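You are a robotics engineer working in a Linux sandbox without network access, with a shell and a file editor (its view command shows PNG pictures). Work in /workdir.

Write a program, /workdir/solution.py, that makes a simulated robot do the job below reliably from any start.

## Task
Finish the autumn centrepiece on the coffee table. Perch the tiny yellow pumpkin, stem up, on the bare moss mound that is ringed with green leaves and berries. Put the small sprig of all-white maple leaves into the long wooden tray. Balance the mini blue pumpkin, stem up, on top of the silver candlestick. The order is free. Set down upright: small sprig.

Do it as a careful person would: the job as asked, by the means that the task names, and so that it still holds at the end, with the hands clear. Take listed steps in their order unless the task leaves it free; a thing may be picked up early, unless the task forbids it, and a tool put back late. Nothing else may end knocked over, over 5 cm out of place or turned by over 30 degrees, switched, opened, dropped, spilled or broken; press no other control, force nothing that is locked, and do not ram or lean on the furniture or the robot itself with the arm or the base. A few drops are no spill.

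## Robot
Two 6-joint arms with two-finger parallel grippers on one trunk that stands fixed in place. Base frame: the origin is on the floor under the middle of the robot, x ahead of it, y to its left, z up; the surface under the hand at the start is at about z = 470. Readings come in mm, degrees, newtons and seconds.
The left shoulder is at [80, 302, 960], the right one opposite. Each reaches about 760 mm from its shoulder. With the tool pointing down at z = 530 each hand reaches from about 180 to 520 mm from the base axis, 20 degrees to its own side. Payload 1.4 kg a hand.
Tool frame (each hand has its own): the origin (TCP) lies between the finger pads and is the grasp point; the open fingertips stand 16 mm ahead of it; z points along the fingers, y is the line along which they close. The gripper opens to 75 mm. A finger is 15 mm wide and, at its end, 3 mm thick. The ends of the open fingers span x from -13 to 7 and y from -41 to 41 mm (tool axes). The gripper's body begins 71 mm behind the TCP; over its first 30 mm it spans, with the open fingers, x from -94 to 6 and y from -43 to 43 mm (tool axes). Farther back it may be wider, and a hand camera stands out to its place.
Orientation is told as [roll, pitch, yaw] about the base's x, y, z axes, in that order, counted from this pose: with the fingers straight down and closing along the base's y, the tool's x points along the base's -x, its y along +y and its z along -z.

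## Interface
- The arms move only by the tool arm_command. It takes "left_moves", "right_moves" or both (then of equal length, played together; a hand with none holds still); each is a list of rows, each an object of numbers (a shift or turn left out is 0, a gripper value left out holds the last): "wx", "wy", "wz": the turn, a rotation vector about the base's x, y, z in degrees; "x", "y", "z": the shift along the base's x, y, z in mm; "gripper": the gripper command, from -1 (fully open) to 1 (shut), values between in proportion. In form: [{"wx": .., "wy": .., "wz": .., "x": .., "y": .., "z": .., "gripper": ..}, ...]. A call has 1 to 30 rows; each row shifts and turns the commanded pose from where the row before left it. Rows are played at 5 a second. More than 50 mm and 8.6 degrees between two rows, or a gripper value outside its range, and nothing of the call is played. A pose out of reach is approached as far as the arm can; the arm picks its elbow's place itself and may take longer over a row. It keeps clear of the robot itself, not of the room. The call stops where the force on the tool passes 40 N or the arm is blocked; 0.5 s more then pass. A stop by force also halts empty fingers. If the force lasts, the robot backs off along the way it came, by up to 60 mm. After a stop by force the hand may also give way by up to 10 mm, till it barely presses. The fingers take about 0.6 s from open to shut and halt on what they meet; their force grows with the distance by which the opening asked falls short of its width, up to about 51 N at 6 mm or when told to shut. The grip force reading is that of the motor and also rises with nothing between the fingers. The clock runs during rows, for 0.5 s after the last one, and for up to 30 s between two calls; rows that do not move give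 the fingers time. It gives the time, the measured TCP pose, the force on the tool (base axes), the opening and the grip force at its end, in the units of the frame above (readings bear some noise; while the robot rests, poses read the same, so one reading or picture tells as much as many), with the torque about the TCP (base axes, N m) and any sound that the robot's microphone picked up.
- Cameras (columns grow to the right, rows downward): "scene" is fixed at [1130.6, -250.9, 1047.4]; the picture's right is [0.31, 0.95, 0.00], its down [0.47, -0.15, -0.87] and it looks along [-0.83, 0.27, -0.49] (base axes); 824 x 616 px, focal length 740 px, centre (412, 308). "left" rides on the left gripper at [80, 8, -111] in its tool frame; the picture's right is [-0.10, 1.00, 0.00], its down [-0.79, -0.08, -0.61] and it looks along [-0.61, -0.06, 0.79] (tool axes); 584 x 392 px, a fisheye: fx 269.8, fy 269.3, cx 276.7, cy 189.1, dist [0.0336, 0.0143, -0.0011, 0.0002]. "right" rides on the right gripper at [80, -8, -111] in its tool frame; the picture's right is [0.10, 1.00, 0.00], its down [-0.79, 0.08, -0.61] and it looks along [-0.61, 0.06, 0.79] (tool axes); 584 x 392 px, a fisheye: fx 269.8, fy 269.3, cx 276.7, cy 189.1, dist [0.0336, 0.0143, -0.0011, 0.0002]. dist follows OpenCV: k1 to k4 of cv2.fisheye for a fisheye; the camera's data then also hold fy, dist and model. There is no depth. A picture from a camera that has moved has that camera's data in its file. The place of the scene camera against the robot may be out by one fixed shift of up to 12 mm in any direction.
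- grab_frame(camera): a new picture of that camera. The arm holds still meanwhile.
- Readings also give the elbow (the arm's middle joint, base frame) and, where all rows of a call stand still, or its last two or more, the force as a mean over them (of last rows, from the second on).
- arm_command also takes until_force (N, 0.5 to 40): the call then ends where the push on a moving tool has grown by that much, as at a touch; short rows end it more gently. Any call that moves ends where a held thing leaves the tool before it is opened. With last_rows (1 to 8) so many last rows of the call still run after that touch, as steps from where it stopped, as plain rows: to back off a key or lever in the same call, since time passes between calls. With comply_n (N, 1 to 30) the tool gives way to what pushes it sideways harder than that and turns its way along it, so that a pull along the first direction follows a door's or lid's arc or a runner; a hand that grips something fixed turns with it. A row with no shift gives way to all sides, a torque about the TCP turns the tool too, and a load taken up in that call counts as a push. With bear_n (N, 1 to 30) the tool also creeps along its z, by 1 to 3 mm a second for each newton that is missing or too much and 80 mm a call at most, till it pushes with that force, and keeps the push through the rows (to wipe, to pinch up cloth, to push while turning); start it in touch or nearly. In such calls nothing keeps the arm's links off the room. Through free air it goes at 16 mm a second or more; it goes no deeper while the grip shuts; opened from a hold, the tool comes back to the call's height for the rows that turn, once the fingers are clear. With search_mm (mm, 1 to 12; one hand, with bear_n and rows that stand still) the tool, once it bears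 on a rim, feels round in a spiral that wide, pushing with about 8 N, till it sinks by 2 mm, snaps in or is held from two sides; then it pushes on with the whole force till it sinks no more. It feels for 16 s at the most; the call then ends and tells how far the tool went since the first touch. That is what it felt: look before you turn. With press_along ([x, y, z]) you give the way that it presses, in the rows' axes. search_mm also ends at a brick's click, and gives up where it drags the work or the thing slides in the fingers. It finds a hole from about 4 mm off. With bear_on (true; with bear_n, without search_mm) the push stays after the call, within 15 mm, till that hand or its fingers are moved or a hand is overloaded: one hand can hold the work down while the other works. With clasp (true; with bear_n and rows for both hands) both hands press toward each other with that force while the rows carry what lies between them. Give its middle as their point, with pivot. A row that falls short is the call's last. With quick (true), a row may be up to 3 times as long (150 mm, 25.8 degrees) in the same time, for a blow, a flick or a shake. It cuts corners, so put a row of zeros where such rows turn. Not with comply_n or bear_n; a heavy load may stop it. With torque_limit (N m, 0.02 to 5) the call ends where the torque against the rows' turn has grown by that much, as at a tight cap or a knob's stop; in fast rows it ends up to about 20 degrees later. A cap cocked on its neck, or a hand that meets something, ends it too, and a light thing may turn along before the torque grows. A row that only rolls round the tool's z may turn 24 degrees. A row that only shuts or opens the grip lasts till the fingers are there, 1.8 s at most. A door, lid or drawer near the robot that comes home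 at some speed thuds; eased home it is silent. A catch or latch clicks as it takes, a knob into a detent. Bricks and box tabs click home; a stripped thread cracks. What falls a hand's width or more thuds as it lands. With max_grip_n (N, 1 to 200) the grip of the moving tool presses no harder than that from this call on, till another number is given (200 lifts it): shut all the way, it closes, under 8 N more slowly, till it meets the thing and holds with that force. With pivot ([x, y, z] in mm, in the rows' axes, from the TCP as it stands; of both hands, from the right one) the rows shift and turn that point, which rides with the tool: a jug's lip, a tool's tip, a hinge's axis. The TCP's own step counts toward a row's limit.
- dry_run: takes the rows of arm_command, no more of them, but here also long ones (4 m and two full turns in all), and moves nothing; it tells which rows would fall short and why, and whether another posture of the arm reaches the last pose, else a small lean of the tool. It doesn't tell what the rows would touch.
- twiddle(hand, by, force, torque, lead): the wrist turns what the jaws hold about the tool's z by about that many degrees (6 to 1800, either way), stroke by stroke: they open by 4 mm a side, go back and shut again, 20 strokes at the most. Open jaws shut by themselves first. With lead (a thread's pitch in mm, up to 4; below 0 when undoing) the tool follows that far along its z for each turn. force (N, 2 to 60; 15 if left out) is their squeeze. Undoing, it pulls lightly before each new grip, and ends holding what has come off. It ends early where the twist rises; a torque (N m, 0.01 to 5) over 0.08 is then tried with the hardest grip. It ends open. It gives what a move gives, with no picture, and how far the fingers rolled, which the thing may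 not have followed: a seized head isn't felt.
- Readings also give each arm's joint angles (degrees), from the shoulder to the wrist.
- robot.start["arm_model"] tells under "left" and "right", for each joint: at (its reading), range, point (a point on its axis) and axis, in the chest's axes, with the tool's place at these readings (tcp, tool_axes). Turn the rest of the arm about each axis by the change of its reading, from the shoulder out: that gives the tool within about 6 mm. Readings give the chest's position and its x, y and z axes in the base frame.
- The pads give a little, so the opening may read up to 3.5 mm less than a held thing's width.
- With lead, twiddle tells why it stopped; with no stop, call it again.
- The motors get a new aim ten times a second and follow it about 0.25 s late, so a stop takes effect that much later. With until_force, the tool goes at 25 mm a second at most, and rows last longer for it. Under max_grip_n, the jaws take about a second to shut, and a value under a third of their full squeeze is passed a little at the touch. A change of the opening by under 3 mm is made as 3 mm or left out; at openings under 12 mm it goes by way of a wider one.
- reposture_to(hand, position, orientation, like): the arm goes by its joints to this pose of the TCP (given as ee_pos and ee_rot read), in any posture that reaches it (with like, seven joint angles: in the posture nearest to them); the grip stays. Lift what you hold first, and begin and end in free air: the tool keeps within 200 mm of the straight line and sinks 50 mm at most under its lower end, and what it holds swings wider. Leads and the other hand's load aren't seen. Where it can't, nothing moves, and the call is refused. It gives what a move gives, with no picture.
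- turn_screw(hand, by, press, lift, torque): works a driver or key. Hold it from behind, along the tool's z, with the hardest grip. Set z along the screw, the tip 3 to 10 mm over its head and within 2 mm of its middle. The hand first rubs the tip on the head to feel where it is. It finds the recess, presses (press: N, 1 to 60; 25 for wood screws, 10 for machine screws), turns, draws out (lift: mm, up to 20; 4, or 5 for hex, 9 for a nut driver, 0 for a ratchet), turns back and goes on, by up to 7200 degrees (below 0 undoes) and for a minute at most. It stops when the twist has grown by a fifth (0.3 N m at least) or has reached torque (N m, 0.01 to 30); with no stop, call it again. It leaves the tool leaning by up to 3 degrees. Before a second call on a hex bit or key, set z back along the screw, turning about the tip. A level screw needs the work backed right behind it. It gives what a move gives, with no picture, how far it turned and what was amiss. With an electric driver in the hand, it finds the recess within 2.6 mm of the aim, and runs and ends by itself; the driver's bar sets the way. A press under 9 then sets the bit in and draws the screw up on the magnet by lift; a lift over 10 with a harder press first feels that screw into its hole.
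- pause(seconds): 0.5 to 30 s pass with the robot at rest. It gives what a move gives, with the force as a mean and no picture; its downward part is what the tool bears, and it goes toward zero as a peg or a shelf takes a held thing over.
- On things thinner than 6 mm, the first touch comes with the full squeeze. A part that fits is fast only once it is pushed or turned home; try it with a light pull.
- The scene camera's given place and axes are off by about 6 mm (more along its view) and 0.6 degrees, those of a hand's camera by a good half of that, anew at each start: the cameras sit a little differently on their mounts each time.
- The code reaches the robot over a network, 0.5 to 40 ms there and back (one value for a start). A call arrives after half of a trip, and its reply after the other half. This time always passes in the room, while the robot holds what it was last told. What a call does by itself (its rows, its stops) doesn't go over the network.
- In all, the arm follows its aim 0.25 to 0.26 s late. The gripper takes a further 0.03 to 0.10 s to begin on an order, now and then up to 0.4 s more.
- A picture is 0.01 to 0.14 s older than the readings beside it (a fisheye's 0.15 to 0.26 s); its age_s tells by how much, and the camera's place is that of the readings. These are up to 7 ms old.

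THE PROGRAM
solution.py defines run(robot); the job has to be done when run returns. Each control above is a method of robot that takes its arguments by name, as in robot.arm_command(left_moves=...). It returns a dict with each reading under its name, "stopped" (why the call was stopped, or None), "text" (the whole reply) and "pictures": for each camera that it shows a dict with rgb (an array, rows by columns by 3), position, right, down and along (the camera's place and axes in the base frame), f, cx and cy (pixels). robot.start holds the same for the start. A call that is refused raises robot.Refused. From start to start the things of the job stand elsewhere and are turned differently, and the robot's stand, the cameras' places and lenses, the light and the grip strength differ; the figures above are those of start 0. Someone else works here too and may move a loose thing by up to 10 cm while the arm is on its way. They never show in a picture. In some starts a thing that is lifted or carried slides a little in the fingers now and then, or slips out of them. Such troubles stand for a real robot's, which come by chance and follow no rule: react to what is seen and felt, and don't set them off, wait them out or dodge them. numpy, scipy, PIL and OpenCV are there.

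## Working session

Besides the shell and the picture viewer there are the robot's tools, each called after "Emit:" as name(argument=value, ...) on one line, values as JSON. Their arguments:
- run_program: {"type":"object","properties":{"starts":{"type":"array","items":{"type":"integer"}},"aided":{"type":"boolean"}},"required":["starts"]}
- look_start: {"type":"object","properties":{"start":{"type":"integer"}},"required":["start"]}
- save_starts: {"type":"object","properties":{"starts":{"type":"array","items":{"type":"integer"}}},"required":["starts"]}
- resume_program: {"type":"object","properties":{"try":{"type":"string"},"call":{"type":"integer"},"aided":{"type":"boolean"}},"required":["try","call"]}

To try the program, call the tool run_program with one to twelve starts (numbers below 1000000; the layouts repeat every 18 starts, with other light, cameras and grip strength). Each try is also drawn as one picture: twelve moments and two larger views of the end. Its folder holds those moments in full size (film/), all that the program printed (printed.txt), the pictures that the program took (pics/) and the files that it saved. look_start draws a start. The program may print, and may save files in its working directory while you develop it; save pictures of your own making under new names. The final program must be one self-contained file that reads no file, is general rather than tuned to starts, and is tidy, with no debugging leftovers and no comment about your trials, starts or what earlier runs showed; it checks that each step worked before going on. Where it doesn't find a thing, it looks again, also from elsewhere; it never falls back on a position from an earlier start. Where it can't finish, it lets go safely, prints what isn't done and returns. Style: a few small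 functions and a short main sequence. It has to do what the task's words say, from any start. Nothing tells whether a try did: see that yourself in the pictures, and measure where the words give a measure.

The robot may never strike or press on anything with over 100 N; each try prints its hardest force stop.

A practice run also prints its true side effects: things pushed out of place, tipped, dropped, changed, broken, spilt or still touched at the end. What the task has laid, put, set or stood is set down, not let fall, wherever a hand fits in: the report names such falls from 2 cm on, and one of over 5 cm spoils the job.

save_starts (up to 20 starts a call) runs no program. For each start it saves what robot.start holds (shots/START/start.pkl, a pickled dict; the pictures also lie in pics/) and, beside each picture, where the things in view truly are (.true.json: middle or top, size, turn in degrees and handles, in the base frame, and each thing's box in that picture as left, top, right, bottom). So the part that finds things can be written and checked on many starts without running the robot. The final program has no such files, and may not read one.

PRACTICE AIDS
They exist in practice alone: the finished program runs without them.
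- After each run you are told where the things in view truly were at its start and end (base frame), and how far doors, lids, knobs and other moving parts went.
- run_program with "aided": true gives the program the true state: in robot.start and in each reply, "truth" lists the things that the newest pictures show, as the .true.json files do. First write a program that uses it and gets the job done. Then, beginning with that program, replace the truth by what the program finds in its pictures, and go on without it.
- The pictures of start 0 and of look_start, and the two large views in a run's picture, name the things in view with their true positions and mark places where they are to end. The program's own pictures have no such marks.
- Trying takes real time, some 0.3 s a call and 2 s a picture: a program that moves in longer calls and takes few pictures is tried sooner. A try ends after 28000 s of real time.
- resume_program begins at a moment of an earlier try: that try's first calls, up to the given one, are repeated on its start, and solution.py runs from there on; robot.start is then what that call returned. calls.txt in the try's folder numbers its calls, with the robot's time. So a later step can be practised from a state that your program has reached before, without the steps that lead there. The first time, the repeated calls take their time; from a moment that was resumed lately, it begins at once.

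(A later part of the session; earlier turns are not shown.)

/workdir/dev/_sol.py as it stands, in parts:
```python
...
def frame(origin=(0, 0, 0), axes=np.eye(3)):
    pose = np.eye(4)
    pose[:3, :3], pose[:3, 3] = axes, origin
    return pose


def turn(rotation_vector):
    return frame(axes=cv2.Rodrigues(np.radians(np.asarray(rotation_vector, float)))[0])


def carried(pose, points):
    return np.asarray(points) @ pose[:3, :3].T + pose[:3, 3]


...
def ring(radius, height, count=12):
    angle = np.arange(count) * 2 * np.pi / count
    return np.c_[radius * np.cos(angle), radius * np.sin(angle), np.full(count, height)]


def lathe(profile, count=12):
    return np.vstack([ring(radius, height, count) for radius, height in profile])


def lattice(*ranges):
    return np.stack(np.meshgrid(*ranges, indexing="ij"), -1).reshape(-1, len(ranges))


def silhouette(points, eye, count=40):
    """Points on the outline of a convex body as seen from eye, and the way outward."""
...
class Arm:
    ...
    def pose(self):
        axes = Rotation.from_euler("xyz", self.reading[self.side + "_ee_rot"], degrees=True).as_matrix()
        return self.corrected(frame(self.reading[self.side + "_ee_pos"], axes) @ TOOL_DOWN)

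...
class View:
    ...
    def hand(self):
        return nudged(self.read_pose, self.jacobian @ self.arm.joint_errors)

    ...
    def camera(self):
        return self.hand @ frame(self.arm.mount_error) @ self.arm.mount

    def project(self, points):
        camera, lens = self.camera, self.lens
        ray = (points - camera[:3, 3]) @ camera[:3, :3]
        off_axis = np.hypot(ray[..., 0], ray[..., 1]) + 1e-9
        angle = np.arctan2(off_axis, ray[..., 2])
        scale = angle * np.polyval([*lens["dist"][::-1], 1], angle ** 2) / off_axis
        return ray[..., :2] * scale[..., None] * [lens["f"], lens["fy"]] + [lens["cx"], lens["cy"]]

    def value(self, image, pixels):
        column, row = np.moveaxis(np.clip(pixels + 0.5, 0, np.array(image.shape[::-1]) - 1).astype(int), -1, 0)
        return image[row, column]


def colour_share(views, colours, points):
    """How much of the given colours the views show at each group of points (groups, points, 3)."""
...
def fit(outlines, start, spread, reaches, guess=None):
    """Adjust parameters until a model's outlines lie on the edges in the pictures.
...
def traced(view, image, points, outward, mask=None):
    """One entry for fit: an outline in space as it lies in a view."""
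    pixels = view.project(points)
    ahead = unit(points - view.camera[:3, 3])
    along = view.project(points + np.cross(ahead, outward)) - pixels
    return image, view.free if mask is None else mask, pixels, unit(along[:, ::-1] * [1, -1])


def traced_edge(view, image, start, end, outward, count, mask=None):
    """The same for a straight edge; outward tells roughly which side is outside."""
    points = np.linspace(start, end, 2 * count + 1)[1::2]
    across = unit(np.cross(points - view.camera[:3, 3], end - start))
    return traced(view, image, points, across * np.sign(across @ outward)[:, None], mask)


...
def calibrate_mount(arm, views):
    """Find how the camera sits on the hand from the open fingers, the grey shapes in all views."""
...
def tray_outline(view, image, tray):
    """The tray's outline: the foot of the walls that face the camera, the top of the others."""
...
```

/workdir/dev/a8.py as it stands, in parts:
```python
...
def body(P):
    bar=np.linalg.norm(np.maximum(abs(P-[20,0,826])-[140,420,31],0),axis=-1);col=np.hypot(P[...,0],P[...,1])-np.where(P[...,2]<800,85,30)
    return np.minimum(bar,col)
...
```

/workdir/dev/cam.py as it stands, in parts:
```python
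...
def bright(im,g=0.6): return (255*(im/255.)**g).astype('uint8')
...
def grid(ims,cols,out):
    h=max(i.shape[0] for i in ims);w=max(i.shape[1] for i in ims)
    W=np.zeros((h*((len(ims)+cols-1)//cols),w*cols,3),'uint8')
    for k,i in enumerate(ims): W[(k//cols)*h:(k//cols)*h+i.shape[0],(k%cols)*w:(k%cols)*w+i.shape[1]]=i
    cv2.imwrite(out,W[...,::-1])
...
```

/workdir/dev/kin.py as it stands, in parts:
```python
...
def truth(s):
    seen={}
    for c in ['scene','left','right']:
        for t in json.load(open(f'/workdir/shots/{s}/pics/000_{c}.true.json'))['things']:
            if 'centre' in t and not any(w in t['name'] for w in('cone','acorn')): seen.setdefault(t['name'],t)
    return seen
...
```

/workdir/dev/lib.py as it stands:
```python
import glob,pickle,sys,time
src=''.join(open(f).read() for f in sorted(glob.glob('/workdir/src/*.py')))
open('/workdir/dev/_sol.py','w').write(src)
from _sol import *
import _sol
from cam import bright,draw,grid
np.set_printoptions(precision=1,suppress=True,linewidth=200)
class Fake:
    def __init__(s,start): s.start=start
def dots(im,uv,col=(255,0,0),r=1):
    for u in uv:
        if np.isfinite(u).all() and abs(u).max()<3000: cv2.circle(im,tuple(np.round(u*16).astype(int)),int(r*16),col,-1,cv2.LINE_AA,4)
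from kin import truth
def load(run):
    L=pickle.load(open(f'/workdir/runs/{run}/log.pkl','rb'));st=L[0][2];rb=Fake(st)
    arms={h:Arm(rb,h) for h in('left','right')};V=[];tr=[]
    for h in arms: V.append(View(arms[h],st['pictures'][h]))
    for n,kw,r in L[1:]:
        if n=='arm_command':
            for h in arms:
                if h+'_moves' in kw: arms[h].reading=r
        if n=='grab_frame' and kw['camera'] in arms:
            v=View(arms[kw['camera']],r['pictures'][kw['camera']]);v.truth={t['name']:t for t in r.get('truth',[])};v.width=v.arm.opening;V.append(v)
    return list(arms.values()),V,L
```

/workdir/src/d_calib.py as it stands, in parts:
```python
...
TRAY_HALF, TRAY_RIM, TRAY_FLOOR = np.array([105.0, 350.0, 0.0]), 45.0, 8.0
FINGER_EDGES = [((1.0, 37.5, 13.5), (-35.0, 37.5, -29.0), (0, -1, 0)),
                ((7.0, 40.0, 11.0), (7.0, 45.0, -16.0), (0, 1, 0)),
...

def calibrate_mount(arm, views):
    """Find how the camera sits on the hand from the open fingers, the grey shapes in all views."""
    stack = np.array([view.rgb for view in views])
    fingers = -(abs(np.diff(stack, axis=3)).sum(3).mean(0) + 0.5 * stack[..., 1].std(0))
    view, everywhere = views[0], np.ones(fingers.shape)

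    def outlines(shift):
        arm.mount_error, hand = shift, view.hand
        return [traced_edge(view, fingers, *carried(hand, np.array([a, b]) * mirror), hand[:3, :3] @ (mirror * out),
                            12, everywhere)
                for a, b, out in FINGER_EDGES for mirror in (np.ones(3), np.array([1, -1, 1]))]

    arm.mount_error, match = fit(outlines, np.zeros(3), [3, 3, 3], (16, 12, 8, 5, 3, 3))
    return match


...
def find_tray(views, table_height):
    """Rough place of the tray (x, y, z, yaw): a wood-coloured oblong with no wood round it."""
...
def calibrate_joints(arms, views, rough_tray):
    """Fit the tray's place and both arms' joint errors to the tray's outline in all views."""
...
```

View /workdir/pics/m.png

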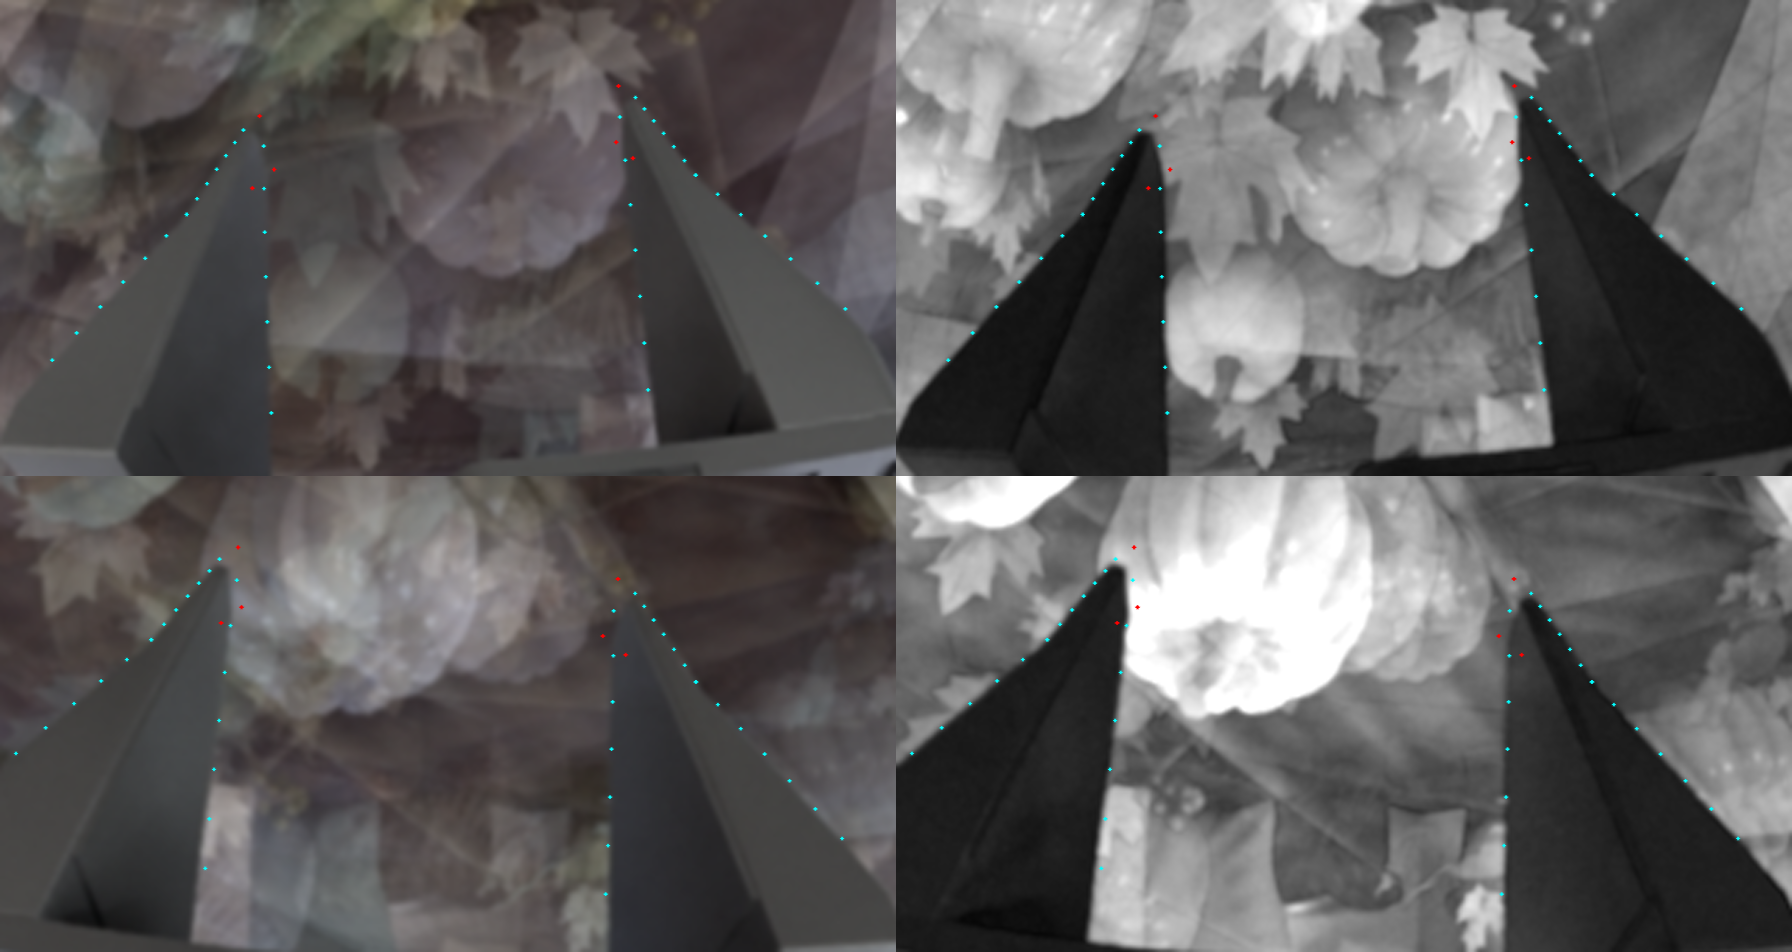

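```bash
cd /workdir; cat > dev/t_fing.py <<'E'
from lib import *
H=[]
for s in (0,2,3,5,8,9,11,14,15,16):
    arms,V,L=load(f'008_start{s}')
    for a in arms:
        W=[v for v in V if v.arm is a];calibrate_mount(a,W);stack=np.array([v.rgb for v in W])
        f=-np.minimum(abs(np.diff(stack, axis=3)).sum(3).mean(0) + 0.5 * stack[..., 1].std(0),.45)
        H.append((a,W[0],f,a.mount_error-[1.5,0,-6.5]))
def model(p):
    inner=[(p[0],37.5,16),(p[1],37.5,0),(p[2],37.5,-25)]
    outer=[(7,p[3],13),(7,p[4],-16),(7,p[5],-45)]
    E=[(inner[0],inner[1],(0,-1,0)),(inner[1],inner[2],(0,-1,0)),(outer[0],outer[1],(0,1,0)),(outer[1],outer[2],(0,1,0)),((p[6],3,-71),(p[6],17,-71),(1,0,1))]
    return E
ev=np.ones((392,584))
def outl(x):
    o=[]
    for (a,v,f,_),e in zip(H,x[7:].reshape(-1,3)):
        a.mount_error=e;hand=v.hand
        o+=[traced_edge(v,f,*carried(hand,np.array([p,q])*m),hand[:3,:3]@(m*out),10,ev) for p,q,out in model(x) for m in(np.ones(3),np.array([1,-1,1]))]
    return o
x0=np.r_[-6,-16,-38,40,45,57,6,np.zeros(60)]
x,m=fit(outl,x0,np.r_[[20]*7,[2,2,2.5]*20],(14,8,5,3,3),np.r_[x0[:7],np.ravel([h[3] for h in H])])
print(x[:7],m);print(x[7:].reshape(-1,3).T);o=outl(x);ims=[]
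for k in (0,15,5,8):
    f=H[k][2];im=cv2.resize(np.dstack([np.clip(-f*400,0,255)]*3).astype('uint8')[120:300,120:440],None,fx=2.5,fy=2.5,interpolation=cv2.INTER_CUBIC)
    for p in o[k*10:k*10+10]: dots(im,(p[2]-120+.5)*2.5-.5,(255,0,0),1.2)
    v=H[k][1];dots(im,(v.project(carried(v.hand,[[7,37.5,16],[7,-37.5,16],[0,37.5,0],[0,-37.5,0]]))-[120,120]+.5)*2.5-.5,(0,255,0),1.5)
    ims.append(im)
grid(ims,2,'pics/m.png')
E
python dev/t_fing.py
```

```text
[ -3.8 -19.3 -34.5  38.4  44.1  56.4  -0.3] 0.913
[[ 2.4  0.   1.1 -3.9 -1.5  0.4  0.8 -6.2 -2.7 -4.3 -0.5 -0.5  1.3  0.3  3.4 -4.1 -3.4 -2.8  0.3 -0.3]
 [ 0.4  3.2  1.3  1.9 -2.8 -2.4  0.4 -0.4  0.1 -2.3 -1.9 -2.2  0.4 -0.2 -1.9  3.   1.3  1.6 -1.3  3.4]
 [-1.7  0.  -2.8  2.6 -1.7  4.1 -0.2  3.5 -1.8 -3.4 -1.2 -1.4 -1.5 -5.3 -6.3  5.8  1.7 -0.8 -3.4 -3.1]]
```

View /workdir/pics/m.png

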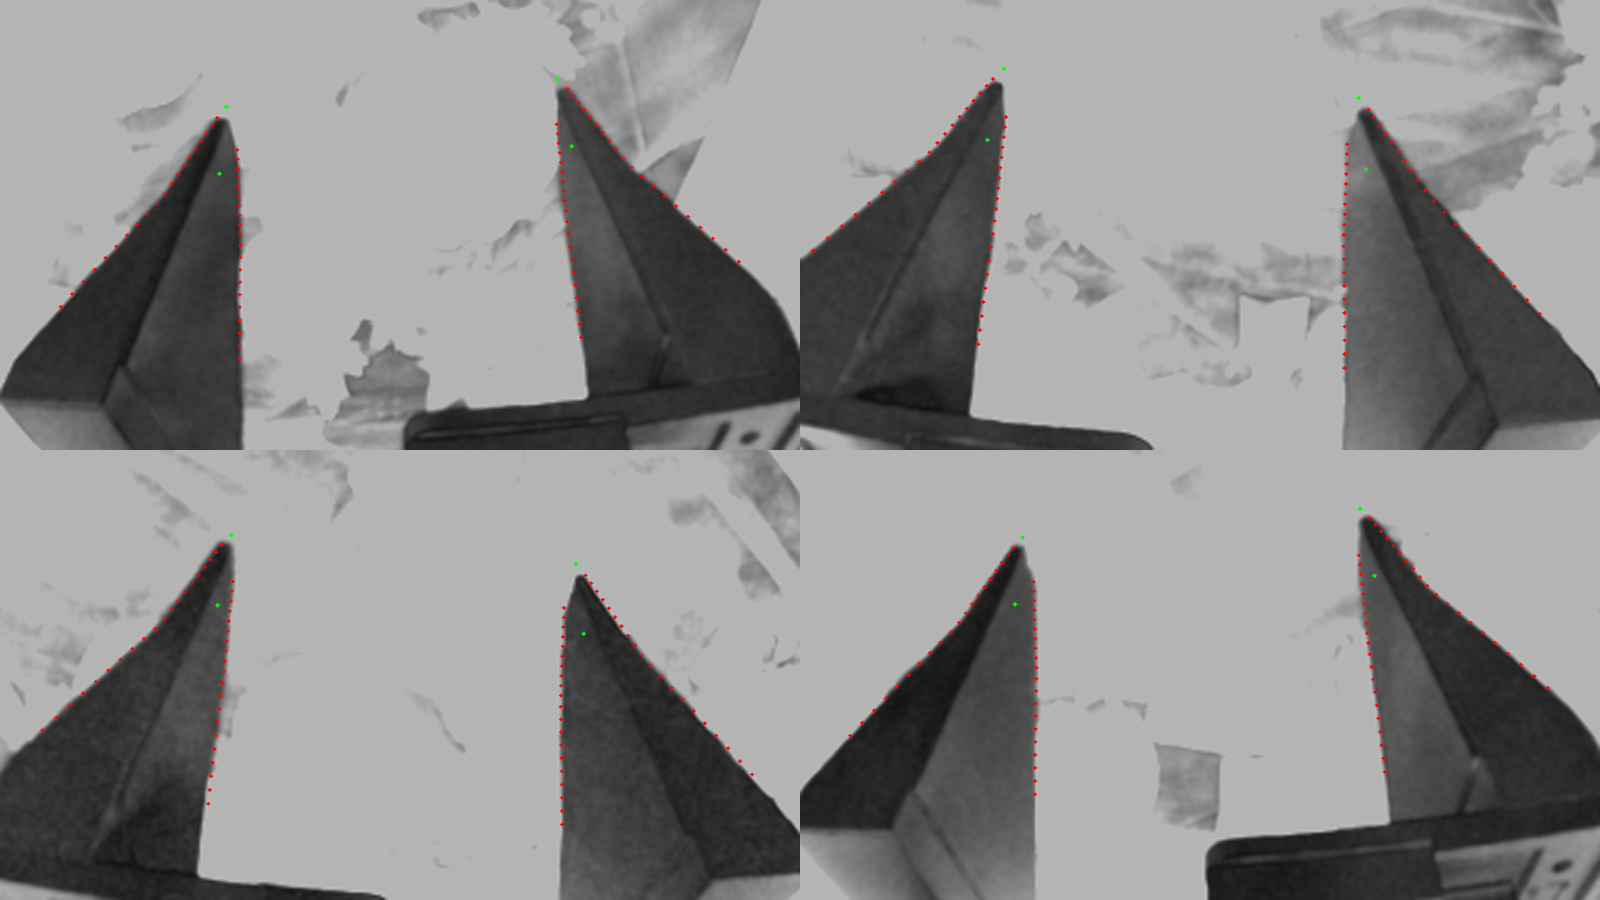

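```bash
cd /workdir; python - <<'E'
import re
s=open('dev/t_fing.py').read()
s=s.replace(",((p[6],3,-71),(p[6],17,-71),(1,0,1))]",",((p[6],37.7,16),(p[6],38.7,16),(1,0,1))]").replace("x0=np.r_[-6,-16,-38,40,45,57,6,","x0=np.r_[-4,-19,-35,38.4,44,56.4,4,").replace("[1.5,0,-6.5]","[.5,0,-6.5]").replace("[2,2,2.5]*20","[1,1,1.2]*20")
open('dev/t_fing.py','w').write(s)
E
python dev/t_fing.py; cat > dev/t.py <<'E'
from lib import *
ims=[]
for s in (0,3,9,15):
    arms,V,L=load(f'008_start{s}');T=truth(s)
    for n,off in(('moss mound with leaves and berries',[6,-8,0]),('white leaf pick',[0,0,-20])):
        c=np.array(T[n]['centre'])+off;C=[]
        for v in V:
            u=v.project(c);d=np.linalg.norm(v.camera[:3,3]-c)
            if 35<u[1]<300 and 70<u[0]<520 and v.value(v.free,u): C.append((d,v,u))
        C.sort(key=lambda t:t[0])
        for d,v,u in (C+C+C)[:3]:
            r=int(270*85/d);im=cv2.getRectSubPix(bright(v.lens['rgb']),(2*r,2*r),tuple(u))
            ims.append(cv2.resize(im,(280,280),interpolation=cv2.INTER_CUBIC))
grid(ims,6,'pics/m.png')
E
python dev/t.py
```

```text
[ -3.9 -18.9 -34.1  38.9  44.8  57.3   5.1] 0.9615
[[ 2.9  0.5  1.6 -3.1 -1.   1.   1.5 -5.3 -2.1 -3.8  0.  -0.1  1.7  0.1  3.6 -3.1 -2.6 -2.3  0.6 -0.2]
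 [ 0.4  3.1  1.3  1.9 -2.8 -2.5  0.5 -0.5  0.1 -2.3 -1.9 -2.3  0.4 -0.3 -1.8  2.9  1.3  1.7 -1.3  3.3]
 [-1.1  0.4 -2.5  3.  -1.2  3.8 -0.2  2.9 -1.8 -2.7 -0.7 -0.7 -0.8 -3.6 -4.9  4.8  1.2  0.4 -2.3 -1.5]]
```

View /workdir/pics/m.png

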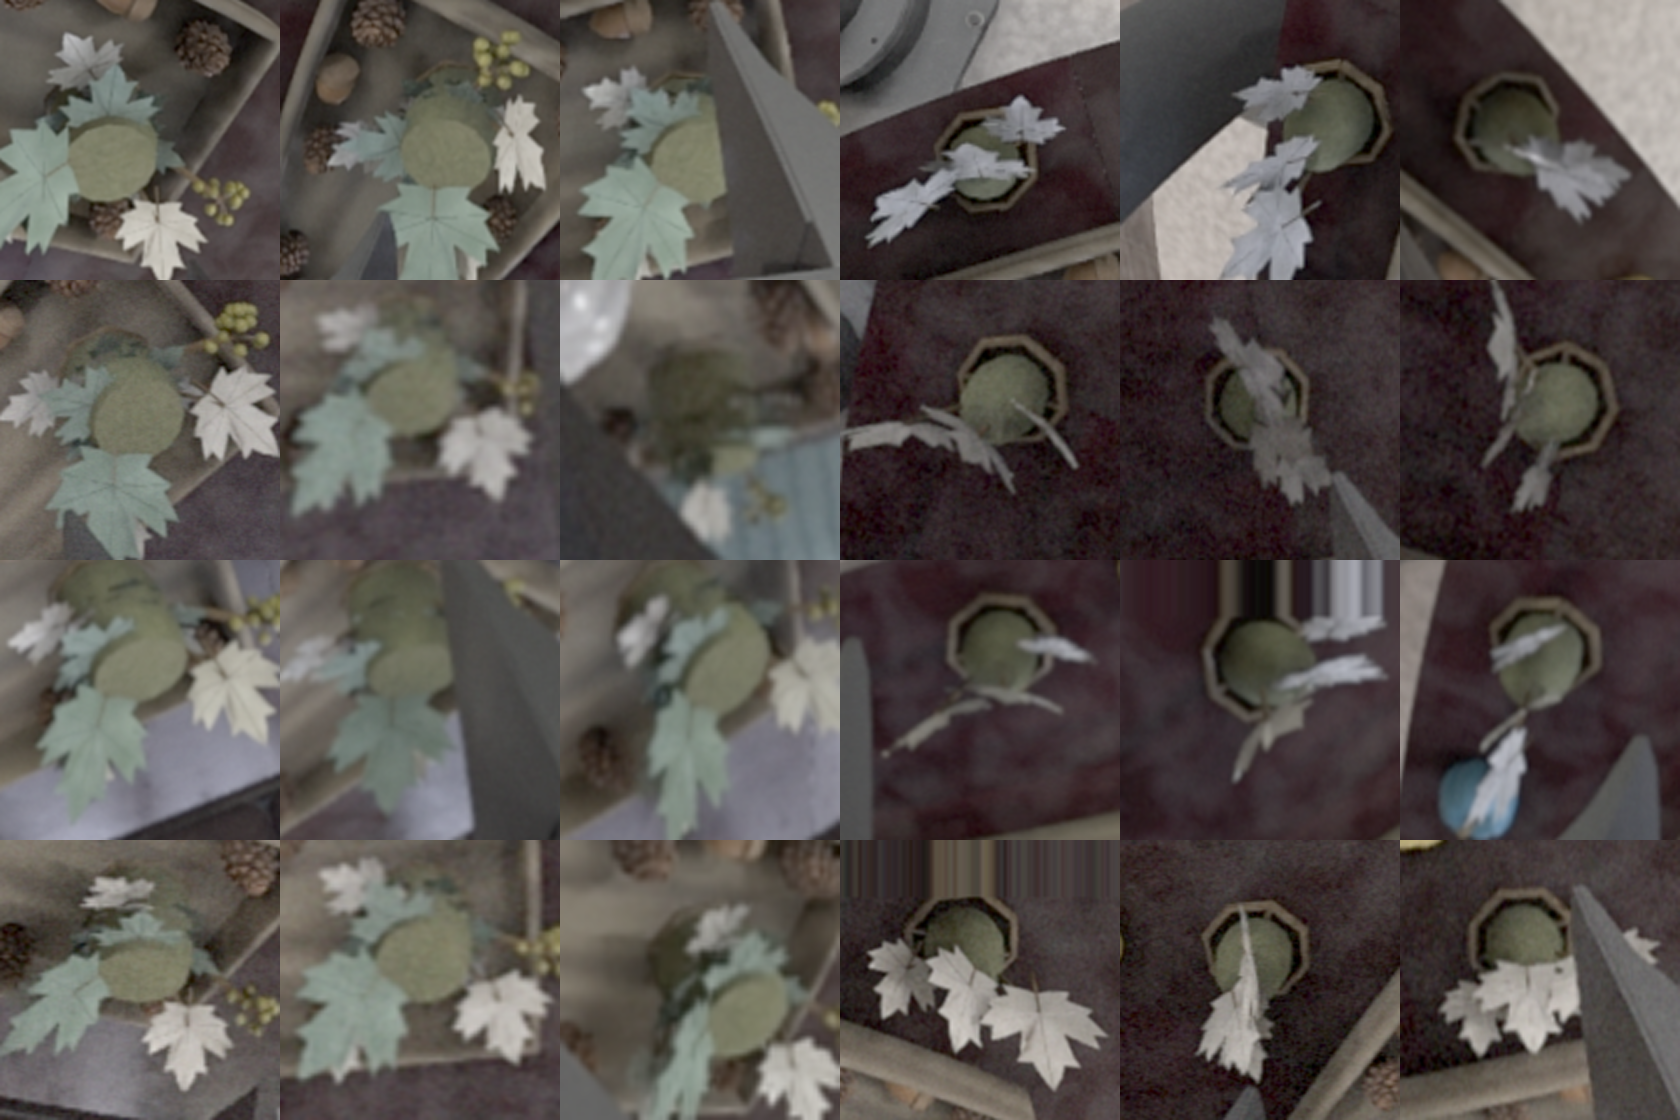

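```bash
cd /workdir; python - <<'E'
s=open('src/d_calib.py').read()
a=s.index('FINGER_EDGES =');b=s.index('def calibrate_mount')
s=s[:a]+'''# the outline of an open finger as its camera sees it: start, end and the way outward
FINGER_EDGES = [((-3.9, 37.5, 16), (-18.9, 37.5, 0), -Y), ((-18.9, 37.5, 0), (-34.1, 37.5, -25), -Y),
                ((7, 38.9, 13), (7, 44.8, -16), Y), ((7, 44.8, -16), (7, 57.3, -45), Y),
                ((5.1, 37.7, 16), (5.1, 38.7, 16), X + Z)]


'''+s[b:]
s=s.replace("fingers = -(abs(np.diff(stack, axis=3)).sum(3).mean(0) + 0.5 * stack[..., 1].std(0))","fingers = -np.minimum(abs(np.diff(stack, axis=3)).sum(3).mean(0) + 0.5 * stack[..., 1].std(0), 0.45)")
s=s.replace("                            12, everywhere)","                            10, everywhere)").replace("np.zeros(3), [3, 3, 3], (16, 12, 8, 5, 3, 3))","np.zeros(3), [2, 2, 2.5], (16, 12, 8, 5, 3, 3))")
open('src/d_calib.py','w').write(s)
E
cat > src/e_things.py <<'E'
# ---------------------------------------------------------------- things


class Thing:
    """Something round, made of convex bodies given as (radius, height) profiles.

    It is searched for by its colours and measured by its outline in a picture tinted to
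    bring it out. The origin of its pose is the middle of its foot.
    """

    def __init__(self, name, colours, tint, profiles, bulk=()):
        self.name, self.colours, self.tint, self.pose = name, colours, tint, None
        self.bodies = [lathe(profile, 60) for profile in profiles]
        self.cloud = lathe([point for profile in (*profiles, bulk) for point in profile], 20)
        self.radius, self.height = self.cloud[:, 0].max(), self.cloud[:, 2].max()

    @property
    def place(self):
        return self.pose[:3, 3]

    def outlines(self, view, image, pose):
        return [traced(view, image, *silhouette(carried(pose, body), view.camera[:3, 3])) for body in self.bodies]

    def tinted(self, view):
        return view.rgb if self.tint is None else view.rgb @ np.float32(self.tint)

    def search(self, views, places):
        """Take the place where the views show its colours best, if they do so anywhere."""
        inside, outside = (np.vstack([ring(scale * body[:, 0].max(), body[:, 2].mean(), 10) for body in self.bodies])
                           for scale in (0.72, 1.5))
        score = colour_share(views, self.colours, places[:, None] + inside)
        places, score = places[score > 0.25], score[score > 0.25]
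        score -= 0.7 * colour_share(views, self.colours, places[:, None] + outside)
        self.score = score.max(initial=0)
        if score.max(initial=0) < 0.25:
            return False
        self.pose = frame(places[score.argmax()])
        return True

    def measure(self, views, spread, reaches=(9, 6, 4, 3)):
        """Refine the place. Returns how well the outline matches."""
        images = [self.tinted(view) for view in views]
        shift, match = fit(lambda x: [part for view, image in zip(views, images)
                                      for part in self.outlines(view, image, frame(x) @ self.pose)],
                           np.zeros(3), spread, reaches)
        self.pose = frame(shift) @ self.pose
        return match


def pumpkin_profile(radius, height, e=0.75):
    angle = np.radians(np.arange(-85, 86, 10))
    return np.c_[radius * np.cos(angle) ** e, height / 2 * (1 + np.sign(angle) * abs(np.sin(angle)) ** e)]


def make_things():
    return dict(
        B=Thing("blue pumpkin", ["blue"], (-1.5, 0.5, 1.0), [pumpkin_profile(28, 48)], [(4, 59)]),
        Y=Thing("yellow pumpkin", ["yellow"], (0.3, 1.0, -1.3), [pumpkin_profile(24.5, 40)], [(4, 48)]),
        C=Thing("candlestick", ["pale"], None, [[(45, 0), (45, 3)], [(22, 140)]],
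                [(28, 14)] + [(15, z) for z in range(24, 140, 9)]),
        M=Thing("moss mound", ["moss"], (-0.3, 1.6, -1.3), [[(27, 69)]]),
        S=Thing("white sprig", ["moss"], (-0.6, 1.6, -1.0), [[(23, 5), (23, 20), (20, 34), (13, 45), (3, 50)]]))


E
cat > dev/t_det.py <<'E'
from lib import *
NM=dict(B='mini pumpkin',Y='tiny yellow pumpkin',C='candlestick',M='moss mound with leaves and berries',S='white leaf pick')
def true_place(T,k):
    t=T[NM[k]];p=np.array([*t['centre'][:2],470.])
    if k=='M': p+=[6,-8,8]
    if k=='S': p+=carried(turn(t['yaw']*Z),[9.9,-2.1,0])
    return p
if __name__=='__main__':
  for s in (0,2,3,5,8,9,11,14,15,16):
    arms,V,L=load(f'008_start{s}');T=truth(s);o=''
    for a in arms: calibrate_mount(a,[v for v in V if v.arm is a])
    rough=find_tray(V,470);tray,m=calibrate_joints(arms,V,rough)
    tc=np.array(T['moss mound with leaves and berries']['centre'][:2])+[2,-284]
    print(s,rough[:2]-tc,tray[:3,3]-[*tc,470],round(m,2),arms[0].joint_errors,arms[1].joint_errors)
    P=lattice(np.arange(160,800,8),np.arange(-640,640,8),[tray[2,3]]);ins=(abs(carried(np.linalg.inv(tray),P))<TRAY_HALF+Z).all(1);t=time.time()
    for k,th in make_things().items():
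        ok=th.search(V,P[ins]+8*Z if k=='M' else P[~ins])
        if ok: m=th.measure(V,[10,10,3]);o+=f'{k} {th.score:.2f} {th.place-true_place(T,k)} {m:.2f} '
        else: o+=k+' none '
    print('   ',o,round(time.time()-t,1))
E
python dev/t_det.py
```

```text
0 [29. -1.] [-23.4   0.4  -4.1] 0.69 [ 0.4  0.   1.1  4.2 -0.5  2.6] [-0.2 -0.7  1.6  2.4  4.2  2.9]
    B 0.85 [-24.9   3.7   6.1] 0.62 Y 0.76 [-30.1  -0.8   1.9] 0.67 C 0.45 [-24.1   2.2   4.4] 0.54 M 0.87 [-28.5   2.5  -6.2] 0.61 S 0.47 [-27.3  -5.5   0.3] 0.54  1.6
2 [-15.   4.] [-8.5 -6.7 -1.5] 0.71 [ 0.3  0.2 -0.3 -0.3 -2.1 -0.5] [-0.8 -0.3 -0.7  2.6  0.9 -0.1]
    B 0.88 [-9.  -3.3  1.4] 0.79 Y 0.86 [-3.7 -6.1  1.3] 0.79 C 0.70 [-8.7 -1.3  3.2] 0.64 M 0.85 [-7.  -4.3 -4.5] 0.79 S 0.66 [-9.3  2.4  3.8] 0.67  1.6
3 [-3. -1.] [-3.  -7.7 -2.7] 0.66 [-0.7 -0.4 -0.3  0.3 -0.  -1.1] [-0.4 -0.4  0.5  2.5 -0.5  1.3]
    B 0.90 [-8.4 -4.   1.9] 0.66 Y 0.87 [-4.6 -7.6  1.1] 0.70 C 0.69 [-6.9 -4.   0. ] 0.60 M 0.65 [-5.6 -3.  -8.4] 0.63 S 0.65 [-7.9 -8.6 -7. ] 0.61  1.4
5 [-1.  8.] [-6.9  5.1 -3.6] 0.72 [ 1.4  0.1 -0.4  4.  -0.3 -2.1] [ 1.  -0.2 -0.8  1.4 -0.5  0. ]
    B 0.87 [-8.9  3.3  7. ] 0.76 Y 0.87 [-11.3   2.1   4.7] 0.80 C 0.60 [-5.4  4.6  6.7] 0.62 M 0.87 [-12.6   7.3  -4.1] 0.75 S 0.73 [-16.8  -2.6  -1.1] 0.72  1.4
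8 [-13.  11.] [ 0.1 -1.2 -3.5] 0.72 [ 1.   0.  -0.   0.6 -2.2  0.6] [ 0.1 -0.2 -0.8 -0.6  0.8  2.4]
    B 0.81 [-2.2  0.3  2.8] 0.74 Y 0.83 [-1.3 -2.3 -1.9] 0.65 C 0.59 [-0.1  1.4  6.5] 0.61 M 0.87 [-0.3 -0.8 -4.6] 0.71 S 0.57 [2.1 4.3 3.8] 0.58  1.3
9 [-19.   2.] [ 3.7 -8.1 -2.1] 0.7 [-0.1 -1.2  0.4 -1.4 -1.2  1.4] [ 0.   0.1  0.3 -0.7 -0.3 -1.8]
    B 0.83 [ 2.8 -6.3  3.4] 0.62 Y 0.79 [ 2.  -6.7 -0.8] 0.64 C 0.59 [-3.  -8.1  3.3] 0.54 M 0.78 [-1.8 -6.  -5.3] 0.76 S 0.56 [ -0.1 -12.9  -1.3] 0.58  1.4
11 [-1.  3.] [-4.8 -4.9 -3.9] 0.7 [ 0.5  0.3 -0.7  0.8 -2.5 -1.8] [-0.4 -0.4  0.   1.2 -0.6 -2.6]
    B 0.87 [-6.3 -4.2  2.3] 0.71 Y 0.47 [-7.8 -6.3  5.4] 0.74 C 0.69 [-6.3 -3.9  2.3] 0.56 M 0.68 [-6.5 -3.2 -8.3] 0.71 S 0.68 [-11.5  -3.1  -0.7] 0.59  1.5
14 [-15.   8.] [-5.4 -4.8 -2. ] 0.72 [ 0.2 -0.3  0.1 -0.3 -1.   0.9] [-0.5 -0.4 -0.   0.9  0.9 -0.5]
    B 0.72 [-7.1 -0.7  3.9] 0.77 Y 0.79 [-2.3 -1.4  4. ] 0.82 C 0.70 [-7.8 -1.5  2.7] 0.70 M 0.76 [-4.2 -2.2 -6.2] 0.73 S 0.49 [-9.2 -8.  -3. ] 0.57  1.5
15 [-5.  9.] [ -7.4 -12.   -3.4] 0.78 [-0.6 -0.8  2.  -2.2 -0.9  0.9] [-0.9  0.1  0.4  3.1 -0.   1.2]
    B 0.81 [-11.5  -6.7  -0.3] 0.69 Y 0.82 [-6.5 -8.5 -1.2] 0.60 C 0.75 [-13.5  -6.4  -2. ] 0.59 M 0.92 [-5.  -9.7 -8.2] 0.74 S 0.57 [-3.8 -4.2 -2.7] 0.64  1.4
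16 [-1. -2.] [-9.5  4.6 -2.7] 0.71 [ 0.5  0.1 -0.7  2.6  0.2 -0.7] [ 0.3 -0.6  0.5  0.9  1.1 -1.3]
    B 0.87 [-10.8   1.6   1.3] 0.80 Y 0.88 [-14.9  -0.4   4.6] 0.82 C 0.57 [-9.6 -0.6  4. ] 0.62 M 0.66 [-15.1   6.7  -9. ] 0.58 S 0.56 [-16.6  -2.3  -1.2] 0.69  1.6
```

```bash
cd /workdir; python dev/errfit.py | grep off; cat > dev/t.py <<'E'
from lib import *
from t_det import *
s=0
arms,V,L=load(f'008_start{s}');T=truth(s)
for a in arms: calibrate_mount(a,[v for v in V if v.arm is a])
rough=find_tray(V,470);tray,m=calibrate_joints(arms,V,rough);ims=[]
for v in V[2:]:
    im=bright(v.lens['rgb']);im[v.free==0]//=2
    for p in tray_outline(v,None,tray): dots(im,p[2],r=.8)
    ims.append(im[:300])
grid(ims,3,'pics/m.png')
E
python dev/t.py
```

```text
1 left off [ 0.18 -0.47  0.95 -2.95 -0.63 -0.95] sag [ 0.02  0.09 -0.07 -0.17] mount [-5.36 -1.94  5.6   0.06 -0.28  0.06]
1 right off [ 0.67  0.5   0.16 -0.65  1.19 -2.32] sag [-0.06  0.13  0.2  -0.56] mount [-3.88  1.07 -2.15  0.08 -0.33 -0.06]
7 left off [ 0.39 -0.92  1.26 -1.67  1.18  2.91] sag [ 0.03  0.03 -0.11 -1.05] mount [-4.89  2.74  3.86  0.06 -0.14 -0.11]
7 right off [ 0.23 -3.11  3.07 -3.35  0.43  2.43] sag [ 0.11  0.03 -0.06  1.  ] mount [-3.55 -0.03  0.51 -0.04 -0.32  0.04]
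12 left off [ 0.    2.43 -3.25  3.8   1.41 -1.91] sag [-0.09  0.19  1.14 -1.43] mount [-8.46  1.38  5.58 -0.17 -0.14  0.  ]
12 right off [ 0.15  0.85 -0.16 -1.26  0.44  0.75] sag [-0.05  0.1   0.11 -0.6 ] mount [ 0.28 -0.74 -2.79 -0.16 -0.45  0.03]
```

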